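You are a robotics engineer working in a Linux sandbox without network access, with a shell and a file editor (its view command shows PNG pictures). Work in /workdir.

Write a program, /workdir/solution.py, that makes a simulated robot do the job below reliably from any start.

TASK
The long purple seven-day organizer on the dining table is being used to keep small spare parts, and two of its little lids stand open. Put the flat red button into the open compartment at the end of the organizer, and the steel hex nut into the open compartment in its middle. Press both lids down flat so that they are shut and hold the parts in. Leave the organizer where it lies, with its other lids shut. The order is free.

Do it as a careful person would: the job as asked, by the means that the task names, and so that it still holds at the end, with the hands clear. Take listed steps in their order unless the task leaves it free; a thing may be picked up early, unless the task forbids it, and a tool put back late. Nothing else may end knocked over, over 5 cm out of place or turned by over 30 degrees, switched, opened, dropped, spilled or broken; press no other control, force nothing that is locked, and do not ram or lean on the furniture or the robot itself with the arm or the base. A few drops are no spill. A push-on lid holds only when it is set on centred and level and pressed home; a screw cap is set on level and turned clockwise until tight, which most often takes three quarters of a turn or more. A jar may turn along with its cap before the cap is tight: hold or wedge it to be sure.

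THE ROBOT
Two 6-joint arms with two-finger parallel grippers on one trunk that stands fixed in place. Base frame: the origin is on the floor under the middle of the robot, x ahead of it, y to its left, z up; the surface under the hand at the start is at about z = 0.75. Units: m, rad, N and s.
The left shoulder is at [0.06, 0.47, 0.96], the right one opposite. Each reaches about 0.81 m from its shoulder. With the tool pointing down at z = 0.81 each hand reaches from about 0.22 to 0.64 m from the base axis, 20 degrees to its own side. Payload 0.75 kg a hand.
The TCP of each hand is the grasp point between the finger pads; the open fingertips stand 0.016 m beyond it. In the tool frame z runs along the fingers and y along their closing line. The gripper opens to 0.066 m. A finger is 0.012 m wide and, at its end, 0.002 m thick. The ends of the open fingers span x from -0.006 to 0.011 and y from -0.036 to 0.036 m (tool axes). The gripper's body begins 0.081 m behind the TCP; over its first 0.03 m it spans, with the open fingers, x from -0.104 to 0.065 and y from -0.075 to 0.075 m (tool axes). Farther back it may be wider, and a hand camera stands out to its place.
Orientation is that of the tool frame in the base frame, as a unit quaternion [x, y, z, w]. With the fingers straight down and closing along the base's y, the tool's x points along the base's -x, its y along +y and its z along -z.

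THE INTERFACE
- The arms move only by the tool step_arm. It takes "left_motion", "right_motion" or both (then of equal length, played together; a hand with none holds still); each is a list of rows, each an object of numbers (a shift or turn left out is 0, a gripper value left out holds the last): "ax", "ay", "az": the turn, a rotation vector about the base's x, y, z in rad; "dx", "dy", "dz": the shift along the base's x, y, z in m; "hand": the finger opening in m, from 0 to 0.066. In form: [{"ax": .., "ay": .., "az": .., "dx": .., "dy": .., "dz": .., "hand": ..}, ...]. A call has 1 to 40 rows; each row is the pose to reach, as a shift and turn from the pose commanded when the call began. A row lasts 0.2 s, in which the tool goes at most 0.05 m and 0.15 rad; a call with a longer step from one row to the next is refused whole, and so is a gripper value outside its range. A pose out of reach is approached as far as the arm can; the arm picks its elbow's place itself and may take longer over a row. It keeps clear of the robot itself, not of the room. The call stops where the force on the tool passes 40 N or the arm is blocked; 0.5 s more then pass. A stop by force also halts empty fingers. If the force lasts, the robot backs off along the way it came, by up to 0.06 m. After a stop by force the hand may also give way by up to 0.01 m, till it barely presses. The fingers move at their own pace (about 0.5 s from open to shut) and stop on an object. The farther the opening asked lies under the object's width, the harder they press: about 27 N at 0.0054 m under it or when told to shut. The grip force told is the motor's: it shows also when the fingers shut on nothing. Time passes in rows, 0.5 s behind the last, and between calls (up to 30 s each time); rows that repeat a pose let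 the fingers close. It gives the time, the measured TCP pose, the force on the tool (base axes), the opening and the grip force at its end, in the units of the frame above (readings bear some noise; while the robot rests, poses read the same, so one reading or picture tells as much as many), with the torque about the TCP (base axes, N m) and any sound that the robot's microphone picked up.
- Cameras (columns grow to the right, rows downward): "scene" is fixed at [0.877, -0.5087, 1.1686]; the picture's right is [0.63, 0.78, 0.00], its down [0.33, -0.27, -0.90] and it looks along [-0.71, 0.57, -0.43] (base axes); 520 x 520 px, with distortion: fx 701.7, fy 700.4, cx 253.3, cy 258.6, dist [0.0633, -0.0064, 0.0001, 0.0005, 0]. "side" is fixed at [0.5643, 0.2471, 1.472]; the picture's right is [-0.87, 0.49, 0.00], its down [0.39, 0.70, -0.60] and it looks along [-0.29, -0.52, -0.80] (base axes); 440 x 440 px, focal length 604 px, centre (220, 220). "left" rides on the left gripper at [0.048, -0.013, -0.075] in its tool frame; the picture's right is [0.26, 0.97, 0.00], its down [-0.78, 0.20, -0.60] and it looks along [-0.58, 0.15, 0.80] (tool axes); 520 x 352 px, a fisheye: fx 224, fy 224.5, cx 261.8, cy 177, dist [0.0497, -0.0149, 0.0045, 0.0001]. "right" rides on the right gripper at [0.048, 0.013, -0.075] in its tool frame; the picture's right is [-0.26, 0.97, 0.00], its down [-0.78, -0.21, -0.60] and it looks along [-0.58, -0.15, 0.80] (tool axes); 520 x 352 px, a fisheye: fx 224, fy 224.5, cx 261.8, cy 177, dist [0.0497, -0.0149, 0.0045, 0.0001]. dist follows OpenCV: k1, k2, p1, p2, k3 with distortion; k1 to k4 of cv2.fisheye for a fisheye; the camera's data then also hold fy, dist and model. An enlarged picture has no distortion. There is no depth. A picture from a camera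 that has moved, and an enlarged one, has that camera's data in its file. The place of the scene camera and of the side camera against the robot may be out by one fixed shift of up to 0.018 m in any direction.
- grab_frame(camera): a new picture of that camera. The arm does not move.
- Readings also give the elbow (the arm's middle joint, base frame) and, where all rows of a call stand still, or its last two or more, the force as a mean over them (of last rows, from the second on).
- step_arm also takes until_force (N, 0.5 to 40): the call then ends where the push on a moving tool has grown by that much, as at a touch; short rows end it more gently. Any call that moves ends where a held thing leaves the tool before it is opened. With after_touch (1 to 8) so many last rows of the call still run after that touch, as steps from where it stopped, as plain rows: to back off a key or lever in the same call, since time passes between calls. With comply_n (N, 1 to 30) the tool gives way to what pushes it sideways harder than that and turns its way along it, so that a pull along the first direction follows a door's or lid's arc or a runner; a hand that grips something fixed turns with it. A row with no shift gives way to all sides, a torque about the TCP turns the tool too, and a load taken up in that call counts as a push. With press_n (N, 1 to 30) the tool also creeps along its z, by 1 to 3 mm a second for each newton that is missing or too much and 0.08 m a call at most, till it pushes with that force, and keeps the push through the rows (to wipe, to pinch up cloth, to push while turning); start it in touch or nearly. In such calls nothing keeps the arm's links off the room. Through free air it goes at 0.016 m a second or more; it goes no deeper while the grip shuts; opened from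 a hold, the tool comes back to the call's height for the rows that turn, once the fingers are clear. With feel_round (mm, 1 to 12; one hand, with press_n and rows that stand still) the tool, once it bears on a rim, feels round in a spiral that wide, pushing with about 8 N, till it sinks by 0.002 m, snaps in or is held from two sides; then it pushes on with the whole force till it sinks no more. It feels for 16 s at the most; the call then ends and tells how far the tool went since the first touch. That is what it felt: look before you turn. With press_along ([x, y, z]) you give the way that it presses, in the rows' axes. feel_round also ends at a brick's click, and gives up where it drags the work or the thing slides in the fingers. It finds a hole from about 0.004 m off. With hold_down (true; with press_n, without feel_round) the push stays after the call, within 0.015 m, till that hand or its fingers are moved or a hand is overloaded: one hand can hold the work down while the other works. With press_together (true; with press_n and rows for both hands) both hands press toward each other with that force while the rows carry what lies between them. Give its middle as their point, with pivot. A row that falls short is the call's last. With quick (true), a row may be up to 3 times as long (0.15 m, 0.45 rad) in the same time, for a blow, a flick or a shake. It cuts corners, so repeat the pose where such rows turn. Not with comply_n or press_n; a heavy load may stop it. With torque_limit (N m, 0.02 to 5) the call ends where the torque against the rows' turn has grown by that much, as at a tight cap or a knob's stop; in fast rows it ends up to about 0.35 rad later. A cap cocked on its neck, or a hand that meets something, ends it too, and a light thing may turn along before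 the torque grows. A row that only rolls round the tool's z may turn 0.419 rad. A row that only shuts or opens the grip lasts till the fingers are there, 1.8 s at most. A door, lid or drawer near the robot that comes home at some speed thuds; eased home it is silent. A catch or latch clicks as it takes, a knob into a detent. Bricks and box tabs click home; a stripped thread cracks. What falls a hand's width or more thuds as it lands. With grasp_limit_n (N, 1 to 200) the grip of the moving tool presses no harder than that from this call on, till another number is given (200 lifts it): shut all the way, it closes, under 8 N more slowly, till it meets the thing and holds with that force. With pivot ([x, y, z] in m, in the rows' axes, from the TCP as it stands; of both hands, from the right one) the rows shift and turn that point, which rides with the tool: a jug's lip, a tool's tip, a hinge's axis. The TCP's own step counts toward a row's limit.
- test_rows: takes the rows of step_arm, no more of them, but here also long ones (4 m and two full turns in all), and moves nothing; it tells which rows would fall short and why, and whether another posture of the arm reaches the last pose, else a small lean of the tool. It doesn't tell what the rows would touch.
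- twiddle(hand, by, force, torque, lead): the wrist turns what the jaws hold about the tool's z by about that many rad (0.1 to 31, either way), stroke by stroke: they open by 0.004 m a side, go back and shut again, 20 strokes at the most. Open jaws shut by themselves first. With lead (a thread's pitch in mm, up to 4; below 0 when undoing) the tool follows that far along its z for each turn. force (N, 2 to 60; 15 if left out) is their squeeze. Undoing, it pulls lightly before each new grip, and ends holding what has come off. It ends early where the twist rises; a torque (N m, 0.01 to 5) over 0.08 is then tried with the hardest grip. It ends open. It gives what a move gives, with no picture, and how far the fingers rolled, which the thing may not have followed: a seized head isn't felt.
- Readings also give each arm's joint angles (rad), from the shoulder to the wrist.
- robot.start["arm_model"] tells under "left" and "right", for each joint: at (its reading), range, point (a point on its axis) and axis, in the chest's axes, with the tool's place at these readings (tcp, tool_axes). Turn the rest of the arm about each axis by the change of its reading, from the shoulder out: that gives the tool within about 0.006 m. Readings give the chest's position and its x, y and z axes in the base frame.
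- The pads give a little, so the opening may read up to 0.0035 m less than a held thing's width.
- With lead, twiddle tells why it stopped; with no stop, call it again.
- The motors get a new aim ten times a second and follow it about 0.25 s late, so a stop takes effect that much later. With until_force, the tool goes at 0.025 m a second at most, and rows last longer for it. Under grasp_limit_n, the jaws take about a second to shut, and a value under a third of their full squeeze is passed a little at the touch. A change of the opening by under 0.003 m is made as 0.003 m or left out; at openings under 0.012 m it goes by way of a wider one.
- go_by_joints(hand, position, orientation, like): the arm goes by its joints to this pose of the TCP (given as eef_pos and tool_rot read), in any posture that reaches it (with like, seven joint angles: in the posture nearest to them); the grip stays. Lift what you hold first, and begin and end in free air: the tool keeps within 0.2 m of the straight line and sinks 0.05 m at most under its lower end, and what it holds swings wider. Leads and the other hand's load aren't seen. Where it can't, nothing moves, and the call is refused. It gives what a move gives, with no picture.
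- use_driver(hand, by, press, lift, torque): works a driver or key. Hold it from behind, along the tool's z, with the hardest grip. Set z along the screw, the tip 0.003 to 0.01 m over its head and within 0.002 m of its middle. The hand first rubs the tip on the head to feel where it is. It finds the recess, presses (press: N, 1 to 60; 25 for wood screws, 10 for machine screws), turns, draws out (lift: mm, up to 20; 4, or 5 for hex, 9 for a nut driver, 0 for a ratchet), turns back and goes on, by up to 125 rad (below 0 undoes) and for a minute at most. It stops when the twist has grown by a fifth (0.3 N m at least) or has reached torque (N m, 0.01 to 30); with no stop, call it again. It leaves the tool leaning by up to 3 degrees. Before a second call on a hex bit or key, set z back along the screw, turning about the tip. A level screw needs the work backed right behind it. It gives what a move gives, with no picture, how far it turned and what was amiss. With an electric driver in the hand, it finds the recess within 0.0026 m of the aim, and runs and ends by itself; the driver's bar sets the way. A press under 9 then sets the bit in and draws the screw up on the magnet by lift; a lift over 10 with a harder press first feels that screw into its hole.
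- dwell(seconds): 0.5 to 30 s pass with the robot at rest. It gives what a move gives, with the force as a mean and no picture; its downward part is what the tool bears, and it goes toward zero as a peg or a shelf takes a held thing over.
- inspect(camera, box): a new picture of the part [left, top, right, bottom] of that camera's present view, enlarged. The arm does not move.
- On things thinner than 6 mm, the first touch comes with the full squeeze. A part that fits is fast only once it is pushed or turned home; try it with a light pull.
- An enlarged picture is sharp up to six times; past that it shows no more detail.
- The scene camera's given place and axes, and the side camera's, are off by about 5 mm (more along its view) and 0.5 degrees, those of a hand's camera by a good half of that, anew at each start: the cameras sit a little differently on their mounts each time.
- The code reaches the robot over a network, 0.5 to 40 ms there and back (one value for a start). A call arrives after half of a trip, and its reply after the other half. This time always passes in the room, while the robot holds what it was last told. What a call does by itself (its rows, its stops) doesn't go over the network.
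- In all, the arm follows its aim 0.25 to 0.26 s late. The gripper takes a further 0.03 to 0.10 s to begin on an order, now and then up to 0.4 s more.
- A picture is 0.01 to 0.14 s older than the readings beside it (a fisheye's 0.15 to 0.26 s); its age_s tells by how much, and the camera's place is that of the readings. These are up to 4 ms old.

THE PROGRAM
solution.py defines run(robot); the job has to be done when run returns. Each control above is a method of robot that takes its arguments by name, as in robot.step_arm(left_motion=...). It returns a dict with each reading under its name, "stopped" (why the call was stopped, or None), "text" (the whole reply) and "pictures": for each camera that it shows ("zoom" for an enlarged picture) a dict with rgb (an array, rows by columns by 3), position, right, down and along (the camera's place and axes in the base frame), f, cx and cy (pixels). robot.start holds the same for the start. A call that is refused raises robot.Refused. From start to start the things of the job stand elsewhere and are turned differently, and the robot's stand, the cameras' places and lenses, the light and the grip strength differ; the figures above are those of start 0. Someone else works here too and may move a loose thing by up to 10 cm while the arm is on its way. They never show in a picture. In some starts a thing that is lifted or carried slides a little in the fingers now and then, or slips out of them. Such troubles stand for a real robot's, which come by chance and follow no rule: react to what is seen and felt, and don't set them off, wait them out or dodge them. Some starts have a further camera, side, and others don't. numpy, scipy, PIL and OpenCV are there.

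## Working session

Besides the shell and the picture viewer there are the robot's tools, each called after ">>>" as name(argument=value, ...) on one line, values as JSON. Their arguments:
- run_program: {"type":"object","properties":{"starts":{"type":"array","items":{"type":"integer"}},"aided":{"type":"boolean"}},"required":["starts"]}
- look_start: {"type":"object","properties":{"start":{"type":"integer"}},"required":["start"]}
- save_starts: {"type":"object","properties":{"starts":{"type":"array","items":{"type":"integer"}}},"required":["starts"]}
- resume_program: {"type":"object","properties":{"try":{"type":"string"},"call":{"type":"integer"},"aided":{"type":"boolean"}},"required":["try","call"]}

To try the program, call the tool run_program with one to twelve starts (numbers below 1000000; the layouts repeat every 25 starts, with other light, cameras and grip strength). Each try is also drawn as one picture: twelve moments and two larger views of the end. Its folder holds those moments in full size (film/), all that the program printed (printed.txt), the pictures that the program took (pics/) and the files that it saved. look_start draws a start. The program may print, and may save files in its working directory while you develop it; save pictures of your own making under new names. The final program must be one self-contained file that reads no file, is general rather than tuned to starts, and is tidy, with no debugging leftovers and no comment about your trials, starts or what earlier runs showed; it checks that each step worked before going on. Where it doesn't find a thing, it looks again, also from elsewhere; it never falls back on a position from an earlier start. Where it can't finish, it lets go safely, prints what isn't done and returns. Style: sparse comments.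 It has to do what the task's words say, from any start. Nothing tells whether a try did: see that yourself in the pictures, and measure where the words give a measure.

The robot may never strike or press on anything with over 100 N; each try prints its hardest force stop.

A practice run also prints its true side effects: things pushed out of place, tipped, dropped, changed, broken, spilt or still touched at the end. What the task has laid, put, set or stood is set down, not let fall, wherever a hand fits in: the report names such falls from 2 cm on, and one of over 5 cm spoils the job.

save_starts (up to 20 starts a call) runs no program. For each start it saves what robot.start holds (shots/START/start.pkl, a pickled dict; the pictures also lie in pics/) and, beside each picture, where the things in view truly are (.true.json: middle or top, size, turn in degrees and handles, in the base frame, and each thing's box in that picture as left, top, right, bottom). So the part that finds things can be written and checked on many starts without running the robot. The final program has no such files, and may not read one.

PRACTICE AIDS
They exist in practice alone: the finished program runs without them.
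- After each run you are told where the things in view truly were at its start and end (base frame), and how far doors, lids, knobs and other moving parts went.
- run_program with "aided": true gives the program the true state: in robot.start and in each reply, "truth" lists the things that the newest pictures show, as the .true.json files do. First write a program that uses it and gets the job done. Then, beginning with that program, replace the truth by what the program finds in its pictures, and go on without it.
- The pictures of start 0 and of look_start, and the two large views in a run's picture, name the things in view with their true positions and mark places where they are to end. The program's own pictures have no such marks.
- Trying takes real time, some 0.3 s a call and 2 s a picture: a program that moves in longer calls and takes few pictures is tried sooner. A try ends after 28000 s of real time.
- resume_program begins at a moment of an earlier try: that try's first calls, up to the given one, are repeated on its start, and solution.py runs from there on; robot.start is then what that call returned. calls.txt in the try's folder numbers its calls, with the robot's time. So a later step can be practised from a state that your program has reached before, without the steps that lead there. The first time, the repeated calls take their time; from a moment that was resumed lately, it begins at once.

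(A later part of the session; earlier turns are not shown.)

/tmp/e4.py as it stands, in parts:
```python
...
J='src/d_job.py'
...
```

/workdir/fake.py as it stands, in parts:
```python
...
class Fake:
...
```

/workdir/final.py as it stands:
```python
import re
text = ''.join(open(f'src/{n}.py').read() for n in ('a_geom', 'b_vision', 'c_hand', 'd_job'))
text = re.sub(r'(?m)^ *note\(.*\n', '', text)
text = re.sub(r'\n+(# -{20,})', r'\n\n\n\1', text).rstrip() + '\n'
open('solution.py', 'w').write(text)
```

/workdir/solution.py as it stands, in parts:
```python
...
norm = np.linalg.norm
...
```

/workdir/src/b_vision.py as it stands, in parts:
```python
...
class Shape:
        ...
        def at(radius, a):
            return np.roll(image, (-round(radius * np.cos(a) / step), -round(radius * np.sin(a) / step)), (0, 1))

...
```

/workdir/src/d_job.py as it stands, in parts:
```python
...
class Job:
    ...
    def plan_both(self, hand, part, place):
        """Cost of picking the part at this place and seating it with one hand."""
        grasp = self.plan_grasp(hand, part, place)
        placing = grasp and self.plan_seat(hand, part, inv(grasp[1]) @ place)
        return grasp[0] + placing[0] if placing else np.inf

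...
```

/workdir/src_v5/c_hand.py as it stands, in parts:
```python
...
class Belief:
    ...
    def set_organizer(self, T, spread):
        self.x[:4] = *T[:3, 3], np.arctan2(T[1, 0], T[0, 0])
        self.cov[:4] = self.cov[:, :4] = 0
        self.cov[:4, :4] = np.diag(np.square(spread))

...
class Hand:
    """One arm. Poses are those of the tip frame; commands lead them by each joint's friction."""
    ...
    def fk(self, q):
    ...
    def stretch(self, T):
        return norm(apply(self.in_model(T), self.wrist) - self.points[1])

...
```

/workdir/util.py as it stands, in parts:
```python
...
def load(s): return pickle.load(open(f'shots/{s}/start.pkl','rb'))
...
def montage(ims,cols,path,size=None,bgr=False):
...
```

>>> run_program(starts=[118])

```text
start 118: the program ran to its end; ended at 127 s after 119 calls; force stops 0; side effects: none; picture: runs/018_start118/film.png
truly, at the start (base frame, m): lost button middle [0.335, -0.061, 0.752], turned 108.0 degrees; sunday cell of the evening pill organizer top [0.46, -0.068, 0.752], turned -90.0 degrees; hex nut middle [0.432, -0.335, 0.755], turned 139.0 degrees; wednesday cell of the evening pill organizer top [0.46, -0.176, 0.752], turned -90.0 degrees; sunday lid of the evening pill organizer middle [0.495, -0.068, 0.802], turned to 110.0 degrees (shut 0.0, open 110.0); wednesday lid of the evening pill organizer middle [0.495, -0.176, 0.802], turned to 110.0 degrees (shut 0.0, open 110.0); monday lid of the evening pill organizer middle [0.455, -0.104, 0.776], turned to -0.0 degrees (shut 0.0, open 110.0); saturday lid of the evening pill organizer middle [0.455, -0.284, 0.776], turned to -0.0 degrees (shut 0.0, open 110.0); friday lid of the evening pill organizer middle [0.455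, -0.248, 0.776], turned to -0.0 degrees (shut 0.0, open 110.0); tuesday lid of the evening pill organizer middle [0.455, -0.14, 0.776], turned to -0.0 degrees (shut 0.0, open 110.0); thursday lid of the evening pill organizer middle [0.455, -0.212, 0.776], turned to -0.0 degrees (shut 0.0, open 110.0); evening pill organizer middle [0.46, -0.176, 0.762], turned -90.0 degrees; fork middle [0.45, -0.456, 0.752], turned 0.0 degrees; apple middle [0.653, -0.122, 0.788], turned -91.0 degrees; bunch of keys middle [0.57, 0.25, 0.753], turned -90.0 degrees; fruit bowl middle [0.7, -0.15, 0.788], turned -90.0 degrees
truly, at the end (base frame, m): lost button middle [0.46, -0.068, 0.755], turned 138.0 degrees; sunday cell of the evening pill organizer top [0.459, -0.069, 0.752], turned -90.0 degrees; hex nut middle [0.46, -0.175, 0.758], turned -180.0 degrees; wednesday cell of the evening pill organizer top [0.459, -0.177, 0.752], turned -90.0 degrees; sunday lid of the evening pill organizer middle [0.454, -0.069, 0.776], turned to -0.0 degrees (shut 0.0, open 110.0); wednesday lid of the evening pill organizer middle [0.454, -0.177, 0.776], turned to -0.0 degrees (shut 0.0, open 110.0); saturday lid of the evening pill organizer middle [0.454, -0.285, 0.776], turned to -0.0 degrees (shut 0.0, open 110.0); friday lid of the evening pill organizer middle [0.454, -0.249, 0.776], turned to -0.0 degrees (shut 0.0, open 110.0); thursday lid of the evening pill organizer middle [0.454, -0.213, 0.776], turned to -0.0 degrees (shut 0.0, open 110.0); fork middle [0.45, -0.456, 0.752], turned 0.0 degrees; evening pill organizer middle [0.459, -0.177, 0.762], turned -90.0 degrees; tuesday lid of the evening pill organizer middle [0.454, -0.141, 0.776], turned to -0.0 degrees (shut 0.0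, open 110.0); monday lid of the evening pill organizer middle [0.454, -0.105, 0.776], turned to -0.0 degrees (shut 0.0, open 110.0); bunch of keys middle [0.57, 0.25, 0.753], turned -90.0 degrees; dinner plate middle [0.51, -0.656, 0.763], turned -90.0 degrees
truly, parts that move: sunday lid of the evening pill organizer turns from 0 (shut) to 110 (open) degrees: 110 at the start, -0 to 110 on the way, -0 at the end; wednesday lid of the evening pill organizer turns from 0 (shut) to 110 (open) degrees: 110 at the start, -0 to 110 on the way, -0 at the end; monday lid of the evening pill organizer turns from 0 (shut) to 110 (open) degrees: -0 at the start, -0 to -0 on the way, -0 at the end; saturday lid of the evening pill organizer turns from 0 (shut) to 110 (open) degrees: -0 at the start, -0 to -0 on the way, -0 at the end; friday lid of the evening pill organizer turns from 0 (shut) to 110 (open) degrees: -0 at the start, -0 to -0 on the way, -0 at the end; tuesday lid of the evening pill organizer turns from 0 (shut) to 110 (open) degrees: -0 at the start, -0 to -0 on the way, -0 at the end; thursday lid of the evening pill organizer turns from 0 (shut) to 110 (open) degrees: -0 at the start, -0 to -0 on the way, -0 at the end
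```

```bash
cd /workdir; python3 final.py; cmp solution.py final_v2.py && echo restored; python3 - <<'E'
import pickle,numpy as np
np.set_printoptions(precision=3,suppress=True,linewidth=200)
s,C=pickle.load(open('runs/018_start118/log.pkl','rb'))
for i,(n,k,r) in enumerate(C,1):
    if n=='step_arm' and 36<i<62:
        print(i,round(r['t'],1),len(list(k.values())[0]),np.array(r['right_eef_pos']),np.array(r['right_contact_force']),np.array(r['right_joint angles']))
# end-of-call force against the elbow angle over all logged runs
import glob
rows=[]
for f in sorted(glob.glob('runs/*/log.pkl')):
    try: s,C=pickle.load(open(f,'rb'))
    except Exception as e: continue
    for n,k,r in C:
        if n=='step_arm':
            side='left' if 'left_motion' in k else 'right'
            if r.get('stopped'): print(f,r['t'],r['stopped'][:90],np.array(r[side+'_eef_pos']),r[side+'_joint angles'][3])
            if r[side+'_eef_pos'][2]>0.825: rows.append((r[side+'_joint angles'][3],np.linalg.norm(r[side+'_contact_force'])))
rows=np.array(rows)
for a,b in zip([0.3,0.5,0.6,0.7,0.8,1.0,1.3,1.7],[0.5,0.6,0.7,0.8,1.0,1.3,1.7,3]):
    m=(rows[:,0]>=a)&(rows[:,0]<b)
    if m.any(): print(a,b,m.sum(),np.percentile(rows[m,1],[50,90,100]))
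E
```

```text
restored
38 35.8 4 [ 0.461 -0.066  0.777] [-7.6 -8.8  3.3] [ 0.815  0.976  0.     0.944 -0.082  1.196 -0.805]
39 38.2 9 [ 0.461 -0.067  0.81 ] [-2.8 -2.4 -9.4] [ 0.815  0.927  0.     0.925 -0.082  1.267 -0.81 ]
41 42.4 18 [ 0.47  -0.069  0.87 ] [19.5 20.7 -0.7] [ 0.782  0.918  0.     0.738 -0.021  1.487  0.717]
43 44.9 8 [ 0.528 -0.07   0.86 ] [-21.2 -17.4   0.3] [ 0.712  0.99   0.     0.642 -0.019  1.346  0.648]
45 46.7 6 [ 0.53  -0.07   0.833] [26.9 24.1 -2.2] [ 0.71   0.976  0.     0.761 -0.017  1.204  0.646]
47 50.1 14 [ 0.452 -0.071  0.807] [4.3 5.1 6.1] [ 0.805  0.766  0.     1.26  -0.042  0.922  0.756]
49 52.1 4 [ 0.448 -0.071  0.799] [4.  2.3 4.5] [ 0.812  0.77   0.     1.283 -0.042  0.892  0.761]
50 53.2 3 [ 0.447 -0.071  0.799] [-14.4 -16.5   1.3] [ 0.812  0.771  0.     1.279 -0.042  0.901  0.763]
52 54.6 4 [ 0.448 -0.07   0.797] [3.2 3.5 9.4] [ 0.815  0.775  0.     1.279 -0.051  0.89   0.766]
53 55.7 3 [ 0.448 -0.07   0.797] [-13.2 -14.5   7.7] [ 0.815  0.775  0.     1.279 -0.051  0.89   0.764]
54 56.8 3 [ 0.448 -0.07   0.797] [-2.9 -3.9 11.9] [ 0.817  0.777  0.     1.279 -0.054  0.89   0.77 ]
55 58.0 3 [ 0.447 -0.07   0.796] [-4.2 -5.6 14.2] [ 0.817  0.777  0.     1.281 -0.056  0.885  0.771]
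56 59.1 3 [ 0.447 -0.07   0.795] [ 7.5  6.1 17.1] [ 0.817  0.778  0.     1.283 -0.056  0.885  0.771]
58 61.7 10 [ 0.446 -0.07   0.844] [ 2.3  2.2 -8.3] [ 0.82   0.7    0.     1.251 -0.056  0.997  0.768]
60 64.3 10 [ 0.404 -0.21   0.937] [14.4 12.2 -1.6] [ 0.654  0.311  0.     1.569 -0.016  1.276  0.588]
0.5 0.6 1 [8.535 8.535 8.535]
0.6 0.7 99 [27.696 33.227 37.757]
0.7 0.8 267 [27.629 33.49  37.395]
0.8 1.0 67 [25.97  28.762 31.512]
1.0 1.3 157 [21.203 26.155 29.755]
1.3 1.7 120 [18.664 20.442 23.491]
1.7 3 286 [13.66  15.567 17.748]
```

```bash
cd /workdir; python3 - <<'E'
import pickle,numpy as np,glob
np.set_printoptions(precision=1,suppress=True,linewidth=200)
for f in sorted(glob.glob('runs/*/log.pkl')):
    s,C=pickle.load(open(f,'rb'))
    rows={'left':[],'right':[]}
    for n,k,r in C:
        if n=='step_arm':
            side='left' if 'left_motion' in k else 'right'
            rows[side].append((r[side+'_joint angles'][3],np.linalg.norm(r[side+'_contact_force']),r[side+'_eef_pos'][2]))
    out=[]
    for side,R in rows.items():
        R=np.array(R).reshape(-1,3)
        if len(R)>8:
            i=np.argmax(R[:,1])
            fr=R[R[:,2]>0.825]
            out.append(f'{side} n={len(R)} max {R[i,1]:.1f} (elbow {R[i,0]:.2f}, z {R[i,2]:.3f}) minelbow {R[:,0].min():.2f} norm {np.max(fr[:,1]*np.sin(fr[:,0]/2)**.6):.1f}')
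    print(f.split('/')[1],' | '.join(out))
E
grep -l "stopped" runs/*/printed.txt; cat fake.py | head -120
```

```text
runs/017_start118/printed.txt
# offline stand-in with ideal kinematics and a ray caster; only for catching logic errors
import sys,copy,time; from util import *
import solution as S
from solution import *
def prism(poly,z0,z1):
    e=np.roll(poly,-1,0)-poly; n=np.c_[e[:,1],-e[:,0],0*e[:,0]]; n/=norm(n,axis=1)[:,None]
    n*=np.sign(((poly-poly.mean(0))*n[:,:2]).sum(1))[:,None]
    return np.vstack([n,UP,-UP]),np.r_[(n[:,:2]*poly).sum(1),z1,-z0]
def put(T,pl):
    n=pl[0]@T[:3,:3].T; return n,pl[1]+n@T[:3,3]
a=np.arange(7)*60*DEG+30*DEG; C=np.c_[np.cos(a),np.sin(a)]/np.cos(30*DEG)
NUT=[prism(np.array([C[k]*.0095,C[k+1]*.0095,C[k+1]*.005,C[k]*.005]),0,.01) for k in range(6)]
a=np.arange(24)*np.pi/12; BUT=[prism(np.c_[np.cos(a),np.sin(a)]*.0106,0.0005,.0035)]
class Refused(Exception): pass
class Fake:
    replay=True; Refused=Refused
    def __init__(s,n,events=()):
        s.start=st=load(n); T=truth(n); s.events=list(events); s.n=0; s.log=[]
        o=T['evening pill organizer']['centre']; s.O=pose(p=[o[0],o[1],.75]); s.lids=[0,0,0,110,0,0,110]; s.latched=set()
        s.P={k:pose(turn(T[m]['yaw']*DEG*UP),[*T[m]['centre'][:2],.75]) for k,m in(('nut','hex nut'),('button','lost button'))}
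        s.H={d:Hand(s,d,Belief()) for d in('left','right')}
        s.mount={d:inv(h.read)@View(st['pictures'][d]).pose for d,h in s.H.items()}
        s.open={d:.066 for d in s.H}; s.held={d:None for d in s.H}; s.worst=1
    W={'nut':.019,'button':.022}
    def drop(s,k):
        T=s.P[k]; l=apply(inv(s.O),T[:3,3]); c=round(l[1]/PITCH)+3; z=0
        if -.034<l[0]<.024 and 0<=c<7: z=.002 if s.lids[c]>60 else LID_TOP
        s.log.append(f'{k} falls {(l[2]-z)/MM:.0f} to {l[:2]/MM}'); s.P[k]=pose(turn(np.arctan2(T[1,0],T[0,0])*UP),[*T[:2,3],.75+z])
    def step_arm(s,**k):
        (d,rows),=[(a[:-7],b) for a,b in k.items() if a.endswith('_motion')]; h=s.H[d]; tcp=pose(p=-TIP); c0=h.command@tcp; heard=None; stopped=None; s.n+=1
        assert 1<=len(rows)<=40; last=c0
        for r in rows:
            c=pose(turn([r['ax'],r['ay'],r['az']])@c0[:3,:3],c0[:3,3]+[r['dx'],r['dy'],r['dz']]); g=gap(last,c); last=c
            assert norm(g[:3])<=.05 and norm(g[3:])<=.15 and 0<=r.get('hand',0)<=.066
            h.command=c@inv(tcp); qc=h.ik(h.command,h.q); lo=qc-h.lead(qc,np.ones(6)); hi=qc-h.lead(qc,-np.ones(6)); q=h.q.clip(lo,hi); T=h.fk(q)[0]
            P=apply(inv(s.O)@T,np.vstack([wire(b,2*MM) for b in blades(s.open[d])])); low=P[np.argmin(P[:,2])]; cell=round(low[1]/PITCH)+3; floor=0
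            if -.034<low[0]<.024 and 0<=cell<7 and (s.lids[cell]<60): floor=LID_TOP
            if s.open[d]<.002 and 0<=cell<7 and low[2]<.078 and s.lids[cell]>0 and norm(low[[0,2]]-[.024,.025])<.056:
                ang=np.arctan2(low[2]-LID_TOP,.024-low[0])/DEG
                if s.lids[cell]-25<ang<s.lids[cell]: s.lids[cell]=max(ang,0.01)
            if low[2]<floor:
                if floor and floor-low[2]>.012 and cell not in s.latched: s.latched.add(cell); s.lids[cell]=0; heard='click'
                if floor and floor-low[2]>.003: q=h.q; T=h.fk(q)[0]
                else: q=h.ik(shifted(T,(floor-low[2])*UP),q); T=h.fk(q)[0]
            h.q,h.read=q,T
            if s.open[d]>.002 or low[2]>.085:
                pts=hand_points(s.open[d]); room=clearance([planes(b) for b in walls()+organizer(s.lids)[1:]],apply(inv(s.O)@T,pts))
                if room<-0.0005 and room<s.worst: s.log.append(f'HIT {room/MM:.1f} call {s.n}'); s.worst=room
            if 'hand' in r:
                w=r['hand']
                if s.held[d] and w>s.W[s.held[d][0]]: k0=s.held[d][0]; s.held[d]=None; s.drop(k0)
                for n,p in s.P.items():
                    l=apply(inv(T),p[:3,3])
                    if not s.held[d] and w<s.W[n]<s.open[d] and abs(l[0])<.008 and abs(l[1])<s.open[d]/2 and -.005<l[2]<.005: H=inv(T)@p; H[1,3]=0; s.held[d]=[n,H]
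                s.open[d]=s.W[s.held[d][0]]-.001 if s.held[d] else w
            if s.held[d]: s.P[s.held[d][0]]=T@s.held[d][1]
            for e in list(s.events):
                out=e(s,d,T)
                if out:
                    s.events.remove(e); s.log.append(f'event {out} call {s.n}')
                    if out=='slip': stopped='the held thing left the tool'; h.command=T
            if stopped: break
        R=dict(stopped=stopped,text='',pictures={})
        if heard: R['heard']=heard
        for d,h in s.H.items(): R.update({d+'_joint angles':np.insert(h.q,2,0),d+'_eef_pos':apply(h.read,-TIP),d+'_gripper_width':s.open[d],d+'_contact_force':[0,0,0],d+'_moment':[0,0,0],d+'_finger_force':0})
        return R
    def render(s,cam,T,rays):
        D=rays@T[:3,:3].T; e=T[:3,3]; sol=[]
        for b in walls()+organizer(s.lids)[1:]+[box((-24,24),(-127,127),(0,2))]: sol.append((put(s.O,planes(b)),(110,55,160),apply(s.O,b)))
        sol+=[(put(s.P['nut'],p),(200,200,195),apply(s.P['nut'],box((-12,12),(-12,12),(0,10)))) for p in NUT]+[(put(s.P['button'],p),(190,50,40),apply(s.P['button'],box((-12,12),(-12,12),(0,5)))) for p in BUT]
        for d,h in s.H.items(): sol+=[(put(h.read,planes(b)),(25,25,25),apply(h.read,b)) for b in fingers(s.open[d])]
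        t=np.where(D[:,2]<0,(.75-e[2])/np.minimum(D[:,2],-1e-9),9); col=np.tile([170.,115,65],(len(D),1)); U=D/norm(D,axis=1)[:,None]
        for (n,dd),c,V in sol:
            m=V.mean(0)-e; r=norm(V-V.mean(0),axis=1).max(); I=np.nonzero(U@m>np.sqrt(max(m@m-r*r,0)) if m@m>r*r else np.ones(len(D)))[0]
            al=D[I]@n.T; tt=(dd-n@e)/np.where(np.abs(al)<1e-12,1e-12,al); tin=np.where(al<0,tt,0); f=tin.argmax(1); t0=tin.max(1)
            hit=(t0<np.where(al>=0,tt,9).min(1))&(t0<t[I]); t[I[hit]]=t0[hit]; z=(e[2]+D[I[hit],2]*t0[hit]-.75)
            col[I[hit]]=np.array(c)*(0.6+0.4*n[f[hit],2:3]+.1*n[f[hit],:1])*(np.where(z<.0025,.5,np.where(z<.0265,.7,1))[:,None] if c[2]==160 else 1)
        return col
    def shot(s,cam,box=None):
        pic=dict(s.start['pictures'][cam]); T=s.H[cam].read@s.mount[cam] if cam in s.H else View(pic).pose; hh,ww=pic['rgb'].shape[:2]
        def ray(u,v):
            xy=np.stack([(u-pic['cx'])/pic['f'],(v-pic['cy'])/pic.get('fy',pic['f'])],-1); r=norm(xy,axis=-1,keepdims=True)+1e-9
            if pic.get('model')=='fisheye':
                a=r.copy()
                for _ in range(6): a=r/(1+sum(k*a**(2*i+2) for i,k in enumerate(pic['dist'])))
                return np.concatenate([xy/r*np.sin(a),np.cos(a)],-1)
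            if 'dist' in pic: xy=xy/(1+pic['dist'][0]*r**2)
            return np.concatenate([xy,1+0*r],-1)
        if box:
            c=ray(np.array(box[::2],float),np.array(box[1::2],float)); c=c[:,:2]/np.maximum(c[:,2:],.2); f=520/np.abs(c[1]-c[0]).max(); m=c.mean(0)
            pic=dict(f=f,cx=260-f*m[0],cy=260-f*m[1]); hh=ww=520
        u,v=np.meshgrid(np.arange(ww)+.5,np.arange(hh)+.5)
        pic.update(rgb=s.render(cam,T,ray(u,v).reshape(-1,3)).reshape(hh,ww,3).astype(np.uint8),position=T[:3,3],right=T[:3,0],down=T[:3,1],along=T[:3,2])
        return dict(text='',pictures={'zoom' if box else cam:pic})
    def grab_frame(s,camera): return s.shot(camera)
    def inspect(s,camera,box): return s.shot(camera,box)
def move_part(k,dist,by):
    def e(s,d,T):
        if norm(T[:3,3]-s.P[k][:3,3])<dist: s.P[k]=shifted(s.P[k],by); return 'moved '+k
    return e
def move_box(k,by,yaw=0):
    def e(s,d,T):
        if s.held[d] and s.held[d][0]==k and T[2,3]>.77:
            N=pose(turn(yaw*DEG*UP),s.O[:3,3]+by)
            for n,p in s.P.items():
                if n!=k and p[2,3]>.751: s.P[n]=N@inv(s.O)@p
            s.O=N; return 'moved organizer'
    return e
def slip(k,xrel):
    def e(s,d,T):
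        if s.held[d] and s.held[d][0]==k and T[2,3]>.77 and T[0,3]-s.O[0,3]>xrel: s.held[d]=None; s.open[d]=0; s.drop(k); return 'slip'
    return e
def slide(k,by):
    def e(s,d,T):
        if s.held[d] and s.held[d][0]==k and T[2,3]>.77: s.held[d][1]=twist(np.array(by,float))@s.held[d][1]; return 'slide'
    return e
CASES={'none':lambda:[],
 'far':lambda:[move_part('button',.12,[-.03,.08,0]),move_part('nut',.12,[0,-.09,0])],
 'near':lambda:[move_part('button',.03,[-.02,.04,0]),move_part('nut',.008,[-.03,.02,0])],
 'box':lambda:[move_box('button',[0.01,.036,0]),move_box('nut',[0.02,-.08,0],15)],Traceback (most recent call last):
  File "<stdin>", line 4, in <module>
ValueError: too many values to unpack (expected 2)
```

```bash
cd /workdir; python3 - <<'E'
import pickle,numpy as np,glob
np.set_printoptions(precision=1,suppress=True,linewidth=200)
for f in sorted(glob.glob('runs/*/log.pkl')):
    L=pickle.load(open(f,'rb'))
    if len(L)!=2: continue
    s,C=L
    rows={'left':[],'right':[]}
    for n,k,r in C:
        if n=='step_arm':
            side='left' if 'left_motion' in k else 'right'
            rows[side].append((r[side+'_joint angles'][3],np.linalg.norm(r[side+'_contact_force']),r[side+'_eef_pos'][2]))
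    out=[]
    for side,R in rows.items():
        R=np.array(R).reshape(-1,3)
        if len(R)>8:
            i=np.argmax(R[:,1])
            fr=R[R[:,2]>0.825]
            out.append(f'{side} n={len(R)} max {R[i,1]:.1f} (elbow {R[i,0]:.2f}, z {R[i,2]:.3f}) minelbow {R[:,0].min():.2f} norm {np.max(fr[:,1]*np.sin(fr[:,0]/2)**.6):.1f}')
    print(f.split('/')[1],' | '.join(out))
E
sed -n 120,160p fake.py
```

```text
006_start0 
006_start7 
007_start0 right n=71 max 31.6 (elbow 0.67, z 0.865) minelbow 0.64 norm 16.9
007_start7 left n=65 max 37.8 (elbow 0.66, z 0.862) minelbow 0.65 norm 19.9 | right n=20 max 34.3 (elbow 0.76, z 0.942) minelbow 0.72 norm 18.9
008_start14 left n=62 max 33.5 (elbow 0.82, z 0.815) minelbow 0.59 norm 16.6 | right n=21 max 33.1 (elbow 0.72, z 0.935) minelbow 0.70 norm 17.7
008_start2 right n=62 max 33.9 (elbow 0.73, z 0.856) minelbow 0.66 norm 18.2
008_start3 right n=60 max 33.1 (elbow 0.70, z 0.857) minelbow 0.70 norm 17.3
008_start4 right n=76 max 35.7 (elbow 0.77, z 0.834) minelbow 0.63 norm 19.8
009_start10 left n=32 max 36.9 (elbow 0.78, z 0.864) minelbow 0.66 norm 20.6 | right n=31 max 33.8 (elbow 0.73, z 0.806) minelbow 0.71 norm 16.9
009_start11 left n=31 max 34.9 (elbow 0.72, z 0.799) minelbow 0.64 norm 17.9 | right n=35 max 30.5 (elbow 0.84, z 0.809) minelbow 0.64 norm 16.9
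009_start12 right n=54 max 34.2 (elbow 0.76, z 0.833) minelbow 0.64 norm 18.9
009_start5 left n=32 max 32.6 (elbow 0.69, z 0.797) minelbow 0.68 norm 13.9 | right n=34 max 37.4 (elbow 0.78, z 0.833) minelbow 0.63 norm 21.0
009_start6 left n=40 max 36.4 (elbow 0.75, z 0.804) minelbow 0.67 norm 17.7 | right n=42 max 33.8 (elbow 0.74, z 0.809) minelbow 0.69 norm 17.4
009_start7 left n=85 max 39.1 (elbow 0.74, z 0.794) minelbow 0.64 norm 18.8 | right n=19 max 34.9 (elbow 0.79, z 0.936) minelbow 0.72 norm 19.6
009_start8 left n=33 max 33.5 (elbow 0.71, z 0.799) minelbow 0.66 norm 16.7 | right n=29 max 33.1 (elbow 0.67, z 0.860) minelbow 0.67 norm 18.2
009_start9 right n=63 max 33.9 (elbow 0.69, z 0.811) minelbow 0.67 norm 19.2
010_start13 left n=30 max 29.2 (elbow 0.82, z 0.777) minelbow 0.70 norm 15.3 | right n=32 max 32.0 (elbow 0.70, z 0.934) minelbow 0.69 norm 16.8
010_start25 right n=58 max 33.4 (elbow 0.77, z 0.834) minelbow 0.63 norm 18.6
010_start26 left n=28 max 28.1 (elbow 0.78, z 0.793) minelbow 0.75 norm 12.8 | right n=64 max 34.6 (elbow 0.69, z 0.860) minelbow 0.68 norm 18.0
010_start29 right n=66 max 36.8 (elbow 0.75, z 0.873) minelbow 0.72 norm 20.1
010_start32 left n=62 max 34.3 (elbow 0.76, z 0.866) minelbow 0.67 norm 19.0 | right n=19 max 34.2 (elbow 0.76, z 0.933) minelbow 0.71 norm 18.9
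010_start39 left n=60 max 30.7 (elbow 0.69, z 0.936) minelbow 0.69 norm 17.8
013_start20 left n=39 max 30.6 (elbow 0.65, z 0.862) minelbow 0.65 norm 15.5 | right n=36 max 36.9 (elbow 0.72, z 0.935) minelbow 0.66 norm 19.7
014_start15 left n=100 max 34.3 (elbow 0.67, z 0.938) minelbow 0.67 norm 18.0 | right n=117 max 34.1 (elbow 0.71, z 0.935) minelbow 0.69 norm 18.5
014_start17 right n=79 max 27.1 (elbow 0.71, z 0.868) minelbow 0.71 norm 17.4
014_start19 left n=12 max 12.1 (elbow 2.06, z 0.988) minelbow 2.06 norm 11.0 | right n=153 max 33.0 (elbow 0.68, z 0.934) minelbow 0.68 norm 18.2
014_start2 left n=31 max 32.3 (elbow 0.70, z 0.934) minelbow 0.70 norm 17.1 | right n=165 max 34.1 (elbow 0.70, z 0.935) minelbow 0.68 norm 18.3
015_start15 left n=46 max 31.6 (elbow 0.68, z 0.863) minelbow 0.68 norm 16.4 | right n=46 max 32.1 (elbow 0.76, z 0.833) minelbow 0.63 norm 17.7
015_start19 right n=57 max 32.7 (elbow 0.67, z 0.860) minelbow 0.67 norm 17.5
015_start2 right n=75 max 33.8 (elbow 0.68, z 0.934) minelbow 0.68 norm 17.4
015_start22 right n=77 max 32.2 (elbow 0.65, z 0.859) minelbow 0.65 norm 16.6
016_start15 left n=47 max 31.5 (elbow 0.74, z 0.867) minelbow 0.67 norm 17.1 | right n=50 max 31.7 (elbow 0.70, z 0.935) minelbow 0.68 norm 17.5
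016_start19 right n=112 max 36.2 (elbow 0.74, z 0.865) minelbow 0.68 norm 19.7
016_start8 left n=37 max 33.2 (elbow 0.71, z 0.865) minelbow 0.71 norm 17.6 | right n=66 max 33.8 (elbow 0.77, z 0.940) minelbow 0.71 norm 18.8
018_start118 right n=62 max 36.2 (elbow 0.76, z 0.833) minelbow 0.64 norm 20.0
 'box':lambda:[move_box('button',[0.01,.036,0]),move_box('nut',[0.02,-.08,0],15)],
 'slip':lambda:[slip('button',-.2),slip('nut',-.04),slip('nut',-.005)],
 'slide':lambda:[slide('button',[.004,0,0,0,.3,0]),slide('nut',[-.003,0,.004,0,-.3,0])]}
if __name__=='__main__':
    n,case=int(sys.argv[1]),sys.argv[2]; t0=time.time(); F=Fake(n,CASES[case]()); S.run(F)
    if hasattr(S,'NOTES'): open(f'/tmp/notes_{n}_{case}.txt','w').write('\n'.join(S.NOTES))
    print(n,case,'END',{k:apply(inv(F.O),p[:3,3])/MM for k,p in F.P.items()},F.lids[3::3],F.latched,F.n,f'{time.time()-t0:.0f}s',F.log)
```

```bash
cd /workdir; cat runs/017_start107/calls.txt | tr '\n' ';' | cut -c2400-; echo; ls runs/017_start107/pics/*.png | xargs -n1 basename | tr '\n' ' '; ls shots; cat util.py | head -30; cat ed.py
```

```text
 inspect;127 148.0 s step_arm;128 148.1 s grab_frame;129 148.4 s inspect;130 150.0 s step_arm;131 150.0 s inspect;132 152.5 s step_arm;133 152.5 s inspect;134 153.2 s inspect;135 154.6 s step_arm;136 155.7 s step_arm;137 156.8 s step_arm;138 156.8 s inspect;139 157.5 s inspect;140 158.9 s step_arm;141 158.9 s inspect;142 159.6 s inspect;143 161.2 s step_arm;144 161.2 s inspect;145 161.3 s inspect;146 162.7 s step_arm;147 165.0 s step_arm;148 165.0 s inspect;149 169.2 s step_arm;150 169.2 s grab_frame;151 171.9 s step_arm;152 171.9 s inspect;153 173.8 s step_arm;154 173.8 s inspect;155 177.6 s step_arm;156 177.6 s inspect;157 179.0 s step_arm;158 179.0 s inspect;159 180.4 s step_arm;160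 181.6 s step_arm;161 182.7 s step_arm;162 183.8 s step_arm;163 184.9 s step_arm;164 184.9 s inspect;165 187.6 s step_arm;166 187.6 s inspect;167 192.4 s step_arm;

000_left.png 000_right.png 000_scene.png 000_side.png 001_scene.png 005_zoom.png 006_left.png 007_zoom.png 009_zoom.png 010_zoom.png 017_left.png 018_zoom.png 020_zoom.png 021_zoom.png 024_zoom.png 025_zoom.png 031_zoom.png 034_zoom.png 037_left.png 038_zoom.png 040_zoom.png 042_zoom.png 043_zoom.png 048_zoom.png 049_zoom.png 053_zoom.png 054_zoom.png 056_zoom.png 057_zoom.png 061_zoom.png 063_left.png 066_zoom.png 068_zoom.png 071_zoom.png 073_zoom.png 079_zoom.png 081_zoom.png 084_left.png 085_zoom.png 086_zoom.png 087_zoom.png 088_zoom.png 089_zoom.png 090_zoom.png 092_left.png 093_zoom.png 098_zoom.png 099_zoom.png 100_zoom.png 102_zoom.png 103_zoom.png 109_zoom.png 113_zoom.png 115_right.png 116_zoom.png 121_zoom.png 129_scene.png 131_right.png 132_zoom.png 136_zoom.png 137_zoom.png 140_zoom.png 141_zoom.png 145_zoom.png 148_zoom.png 151_left.png 152_zoom.png 154_zoom.png 156_zoom.png 157_zoom.png 162_zoom.png 163_zoom.png 165_zoom.png 166_zoom.png 168_zoom.png 169_zoom.png 172_zoom.png 175_left.png 177_zoom.png 179_zoom.png 181_zoom.png 184_zoom.png 190_zoom.png 192_zoom.png 0
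1
10
11
12
13
14
2
3
4
5
6
7
8
9
import json,pickle,glob,numpy as np,cv2
def load(s): return pickle.load(open(f'shots/{s}/start.pkl','rb'))
def truth(s):
    T={}
    for f in glob.glob(f'shots/{s}/pics/*.true.json'):
        for t in json.load(open(f))['things']: T[t['name']]=t
    return T
def montage(ims,cols,path,size=None,bgr=False):
    size=size or (max(i.shape[1] for i in ims),max(i.shape[0] for i in ims))
    out=[]
    for i in ims:
        if i.ndim==2: i=np.dstack([i]*3)
        s=min(size[0]/i.shape[1],size[1]/i.shape[0])
        j=cv2.resize(i,None,fx=s,fy=s,interpolation=cv2.INTER_AREA if s<1 else cv2.INTER_CUBIC)[:size[1],:size[0]]
        c=np.zeros((size[1],size[0],3),np.uint8); c[:j.shape[0],:j.shape[1]]=j; out.append(c)
    while len(out)%cols: out.append(np.zeros_like(out[0]))
    M=np.vstack([np.hstack(out[i:i+cols]) for i in range(0,len(out),cols)])
    cv2.imwrite(path,M if bgr else M[...,::-1])
def sub(path, old, new):
    path='/workdir/'+path
    s=open(path).read(); assert s.count(old)==1, (path, old, s.count(old)); open(path,'w').write(s.replace(old,new))
def between(path, a, b, new):
    path='/workdir/'+path
    s=open(path).read(); assert s.count(a)==1,(a,s.count(a)); i=s.index(a); j=s.index(b,i+1); open(path,'w').write(s[:i]+new+s[j:])
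```

View /workdir/runs/017_start107/film.png

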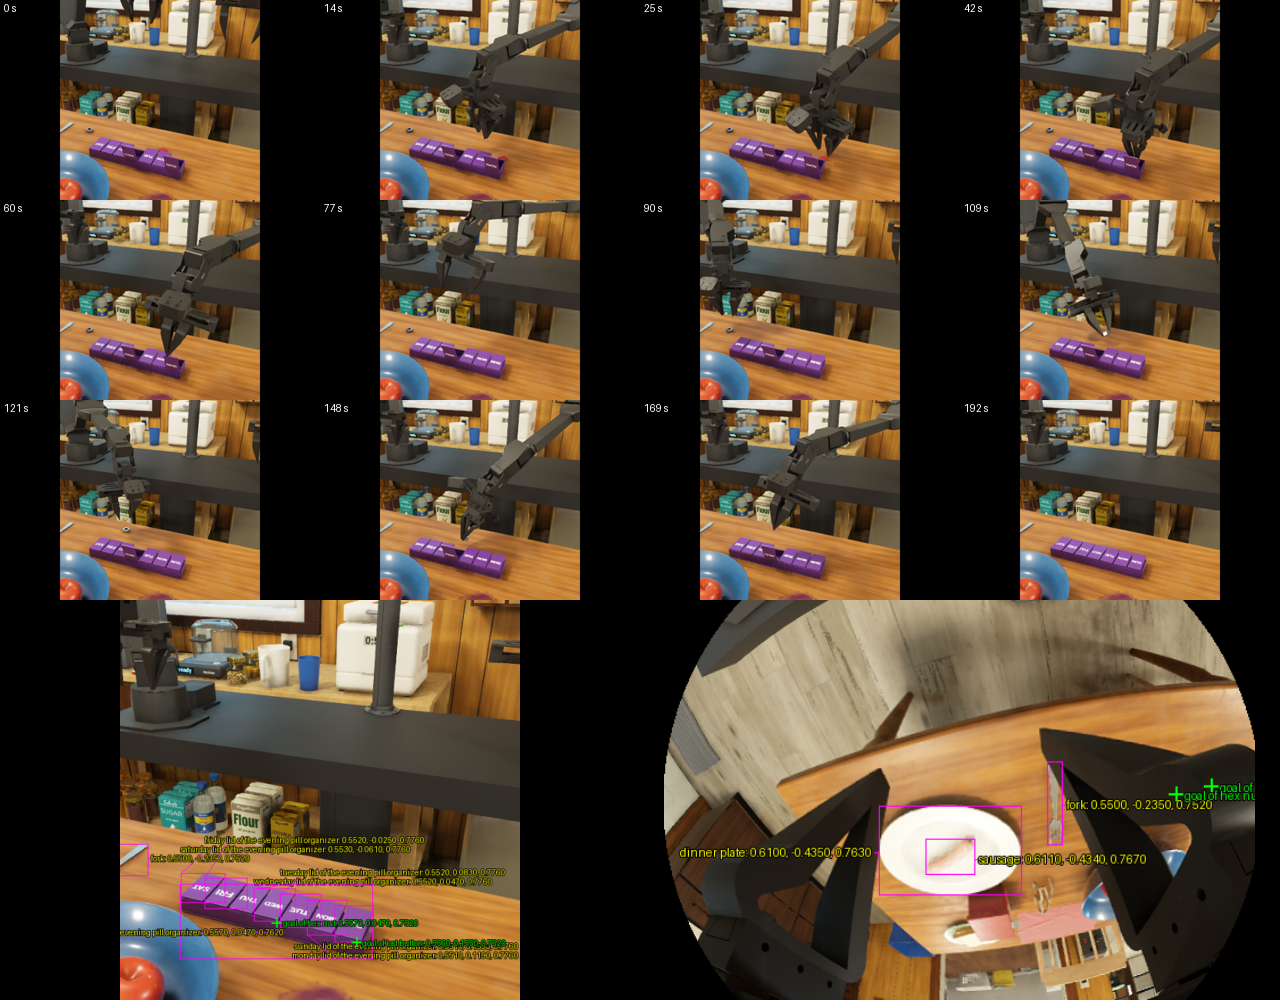

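```bash
cd /workdir; python3 - <<'E'
from util import *
d='runs/017_start107/pics/'
montage([cv2.imread(d+f+'.png') for f in ('098_zoom','100_zoom','113_zoom','115_right','116_zoom','131_right')],3,'/tmp/m107.png',(520,520),bgr=True)
E
```

```text
(no output)
```

View /tmp/m107.png

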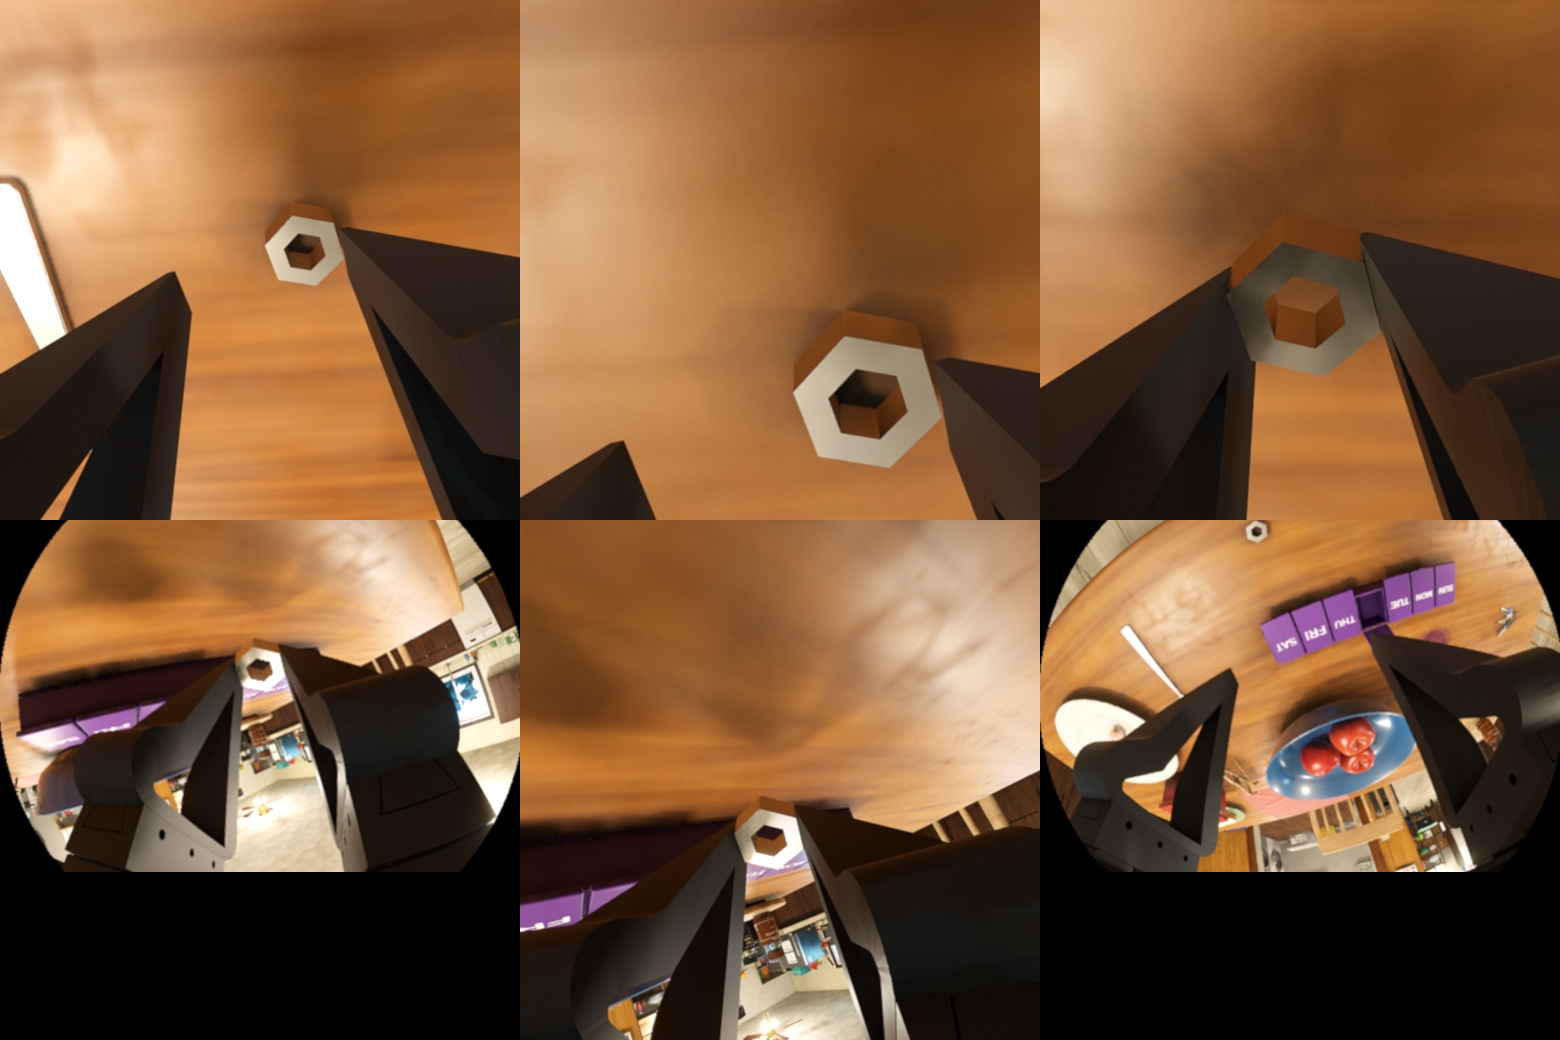

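>>> save_starts(starts=[15,16,17,18,19,20,21,22,23,24])

```text
shots/15: start.pkl, pics/000_scene.true.json, pics/000_right.true.json, pics/000_left.true.json, pics/000_side.true.json
shots/16: start.pkl, pics/000_scene.true.json, pics/000_right.true.json, pics/000_left.true.json, pics/000_side.true.json
shots/17: start.pkl, pics/000_scene.true.json, pics/000_right.true.json, pics/000_left.true.json, pics/000_side.true.json
shots/18: start.pkl, pics/000_scene.true.json, pics/000_right.true.json, pics/000_left.true.json, pics/000_side.true.json
shots/19: start.pkl, pics/000_scene.true.json, pics/000_right.true.json, pics/000_left.true.json, pics/000_side.true.json
shots/20: start.pkl, pics/000_scene.true.json, pics/000_right.true.json, pics/000_left.true.json, pics/000_side.true.json
shots/21: start.pkl, pics/000_scene.true.json, pics/000_right.true.json, pics/000_left.true.json, pics/000_side.true.json
shots/22: start.pkl, pics/000_scene.true.json, pics/000_right.true.json, pics/000_left.true.json, pics/000_side.true.json
shots/23: start.pkl, pics/000_scene.true.json, pics/000_right.true.json, pics/000_left.true.json, pics/000_side.true.json
shots/24: start.pkl, pics/000_scene.true.json, pics/000_right.true.json, pics/000_left.true.json, pics/000_side.true.json
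```

```bash
cd /workdir; nproc; grep -n "STRETCH\|spare" src/*.py; cat > /tmp/el.py <<'E'
import sys; sys.path.insert(0,'/workdir')
from fake import *
F=Fake(0); h=F.H['right']
for e in (0.6,0.68,0.75,0.8,0.85,0.9,0.95,1.0,1.1):
    q=h.at.copy(); q[2]=e; print(e, round(h.stretch(h.fk(q)[0]),4), round(1/np.sin(e/2)**.6/ (1/np.sin(.34)**.6),3))
E
python3 /tmp/el.py
```

```text
2
src/c_hand.py:54:    STRETCH = 0.590  # farthest from shoulder to wrist at which the arm still steers well
src/c_hand.py:134:        if not 0.25 < self.stretch(T) < self.STRETCH:
src/d_job.py:27:def seat(R, points, cell, spare=1.5 * MM):
src/d_job.py:41:        if (high - low).min() >= 2 * spare:
src/d_job.py:244:    def least_lean(self, hand, spot, yaw=0, spare=2 * MM):
src/d_job.py:249:            if hand.stretch(T) < hand.STRETCH - spare:
src/d_job.py:268:            if twisted < 130 and max(hand.stretch(shifted(T, z * UP)) for z in (0, 0.05)) < hand.STRETCH:
src/d_job.py:271:                for gape, spare, extra in ((14, 4, 0), (8, 4, 12), (8, 2, 40), (8, 0, 80)):
src/d_job.py:272:                    options += [(cost + extra + slant, T, width + gape * MM, way, spare * MM)
src/d_job.py:275:        for cost, T, opening, way, spare in sorted(options, key=lambda o: o[0]):
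src/d_job.py:278:            if all(self.room(shifted(T, z * way), P, obstacles) > spare for z in (0, 0.008, 0.016, 0.024, 0.05)) \
src/d_job.py:360:            if hand.stretch(self.frame @ pose(R, cell_middle(part.cell) + 0.02 * UP)) < hand.STRETCH:
src/d_job.py:550:    def behind_lid(self, hand, cell, spare):
src/d_job.py:553:            T = self.finger_at(cell, x, 0.066, self.least_lean(hand, spot, spare=spare)[:3, :3])
src/d_job.py:575:        spare = (2 + 12 * go) * MM  # a more bent arm can press harder
src/d_job.py:580:        self.travel(hand, shifted(self.behind_lid(hand, cell, spare), 0.028 * UP), speed=0.06)
src/d_job.py:582:        goal = self.behind_lid(hand, cell, spare)
0.6 0.5936 1.075
0.68 0.5883 1.0
0.75 0.5828 0.945
0.8 0.5785 0.911
0.85 0.5738 0.88
0.9 0.5688 0.853
0.95 0.5634 0.827
1.0 0.5576 0.804
1.1 0.5451 0.764
```

```bash
cd /workdir; cat > /tmp/feas.py <<'E'
import sys; sys.path.insert(0,'/workdir')
from fake import *
for n in map(int,sys.argv[1:]):
    F=Fake(n); J=Job(F); J.belief.set_organizer(F.O,[1e-3]*4); J.lids=list(F.lids); J.button.cell,J.nut.cell=6,3
    out=[]
    for S_ in (0.590,0.578,0.566):
        Hand.STRETCH=S_; row=[]
        for part,k in((J.button,'button'),(J.nut,'nut')):
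            c=[J.plan_both(h,part,F.P[k]) for h in J.hands]; row.append('/'.join(f'{x:.0f}' for x in c))
        out.append(' '.join(row).ljust(16))
    print(n,np.round(F.O[:2,3],2),' | '.join(out),flush=True)
E
export OMP_NUM_THREADS=1 OPENBLAS_NUM_THREADS=1; (python3 /tmp/feas.py $(seq 0 12) > /tmp/f1.txt 2>&1 & python3 /tmp/feas.py $(seq 13 24) > /tmp/f2.txt 2>&1; wait); cat /tmp/f1.txt /tmp/f2.txt
```

```text
0 [ 0.51 -0.16] 106/31 inf/19    | 106/31 inf/19    | 79/34 inf/19    
1 [ 0.46 -0.13] 37/51 inf/20     | 37/51 inf/20     | 37/51 inf/20    
2 [ 0.46 -0.12] 34/31 inf/17     | 34/31 inf/17     | 37/36 inf/17    
3 [ 0.46 -0.21] 127/22 inf/20    | 127/22 inf/20    | 129/22 inf/20   
4 [ 0.51 -0.19] inf/32 inf/18    | inf/32 inf/18    | inf/34 inf/18   
5 [ 0.46 -0.1 ] 31/63 inf/20     | 31/63 inf/20     | 31/63 inf/20    
6 [ 0.51 -0.07] 34/65 inf/24     | 34/65 inf/24     | 37/65 inf/24    
7 [0.56 0.04] 28/inf inf/inf   | 28/inf inf/inf   | 28/inf inf/inf  
8 [ 0.46 -0.09] 28/63 inf/44     | 28/63 inf/44     | 31/65 inf/44    
9 [ 0.51 -0.12] 61/39 inf/18     | 61/39 inf/18     | 63/39 inf/18    
10 [ 0.51 -0.09] 40/64 inf/24     | 40/64 inf/24     | 42/68 inf/25    
11 [ 0.5  -0.09] 50/54 inf/19     | 50/54 inf/19     | 53/57 inf/19    
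12 [ 0.46 -0.14] 38/25 inf/17     | 38/25 inf/17     | 40/31 inf/17    
13 [ 0.48 -0.09] 31/54 inf/18     | 31/54 inf/18     | 34/57 inf/18    
14 [0.56 0.05] 24/inf inf/inf   | 24/inf inf/inf   | 25/inf inf/inf  
15 [ 0.51 -0.06] 31/84 inf/26     | 31/84 inf/26     | 38/87 inf/29    
16 [ 0.46 -0.12] 34/28 inf/17     | 34/28 inf/17     | 37/31 inf/17    
17 [ 0.51 -0.13] 53/56 inf/21     | 53/56 inf/21     | 53/58 inf/21    
18 [ 0.46 -0.18] 58/22 inf/20     | 58/22 inf/20     | 58/22 inf/20    
19 [ 0.51 -0.16] 120/31 inf/19    | 120/31 inf/19    | 123/31 inf/19   
20 [ 0.5  -0.09] 35/79 inf/21     | 35/79 inf/21     | 40/79 inf/23    
21 [ 0.51 -0.07] 49/87 inf/23     | 49/87 inf/23     | 55/87 inf/23    
22 [ 0.46 -0.11] 40/31 inf/23     | 40/31 inf/23     | 42/35 inf/23    
23 [ 0.51 -0.07] 34/inf inf/24    | 34/inf inf/24    | 37/inf inf/24   
24 [ 0.51 -0.13] 63/37 inf/19     | 63/37 inf/19     | 63/39 inf/19    
```

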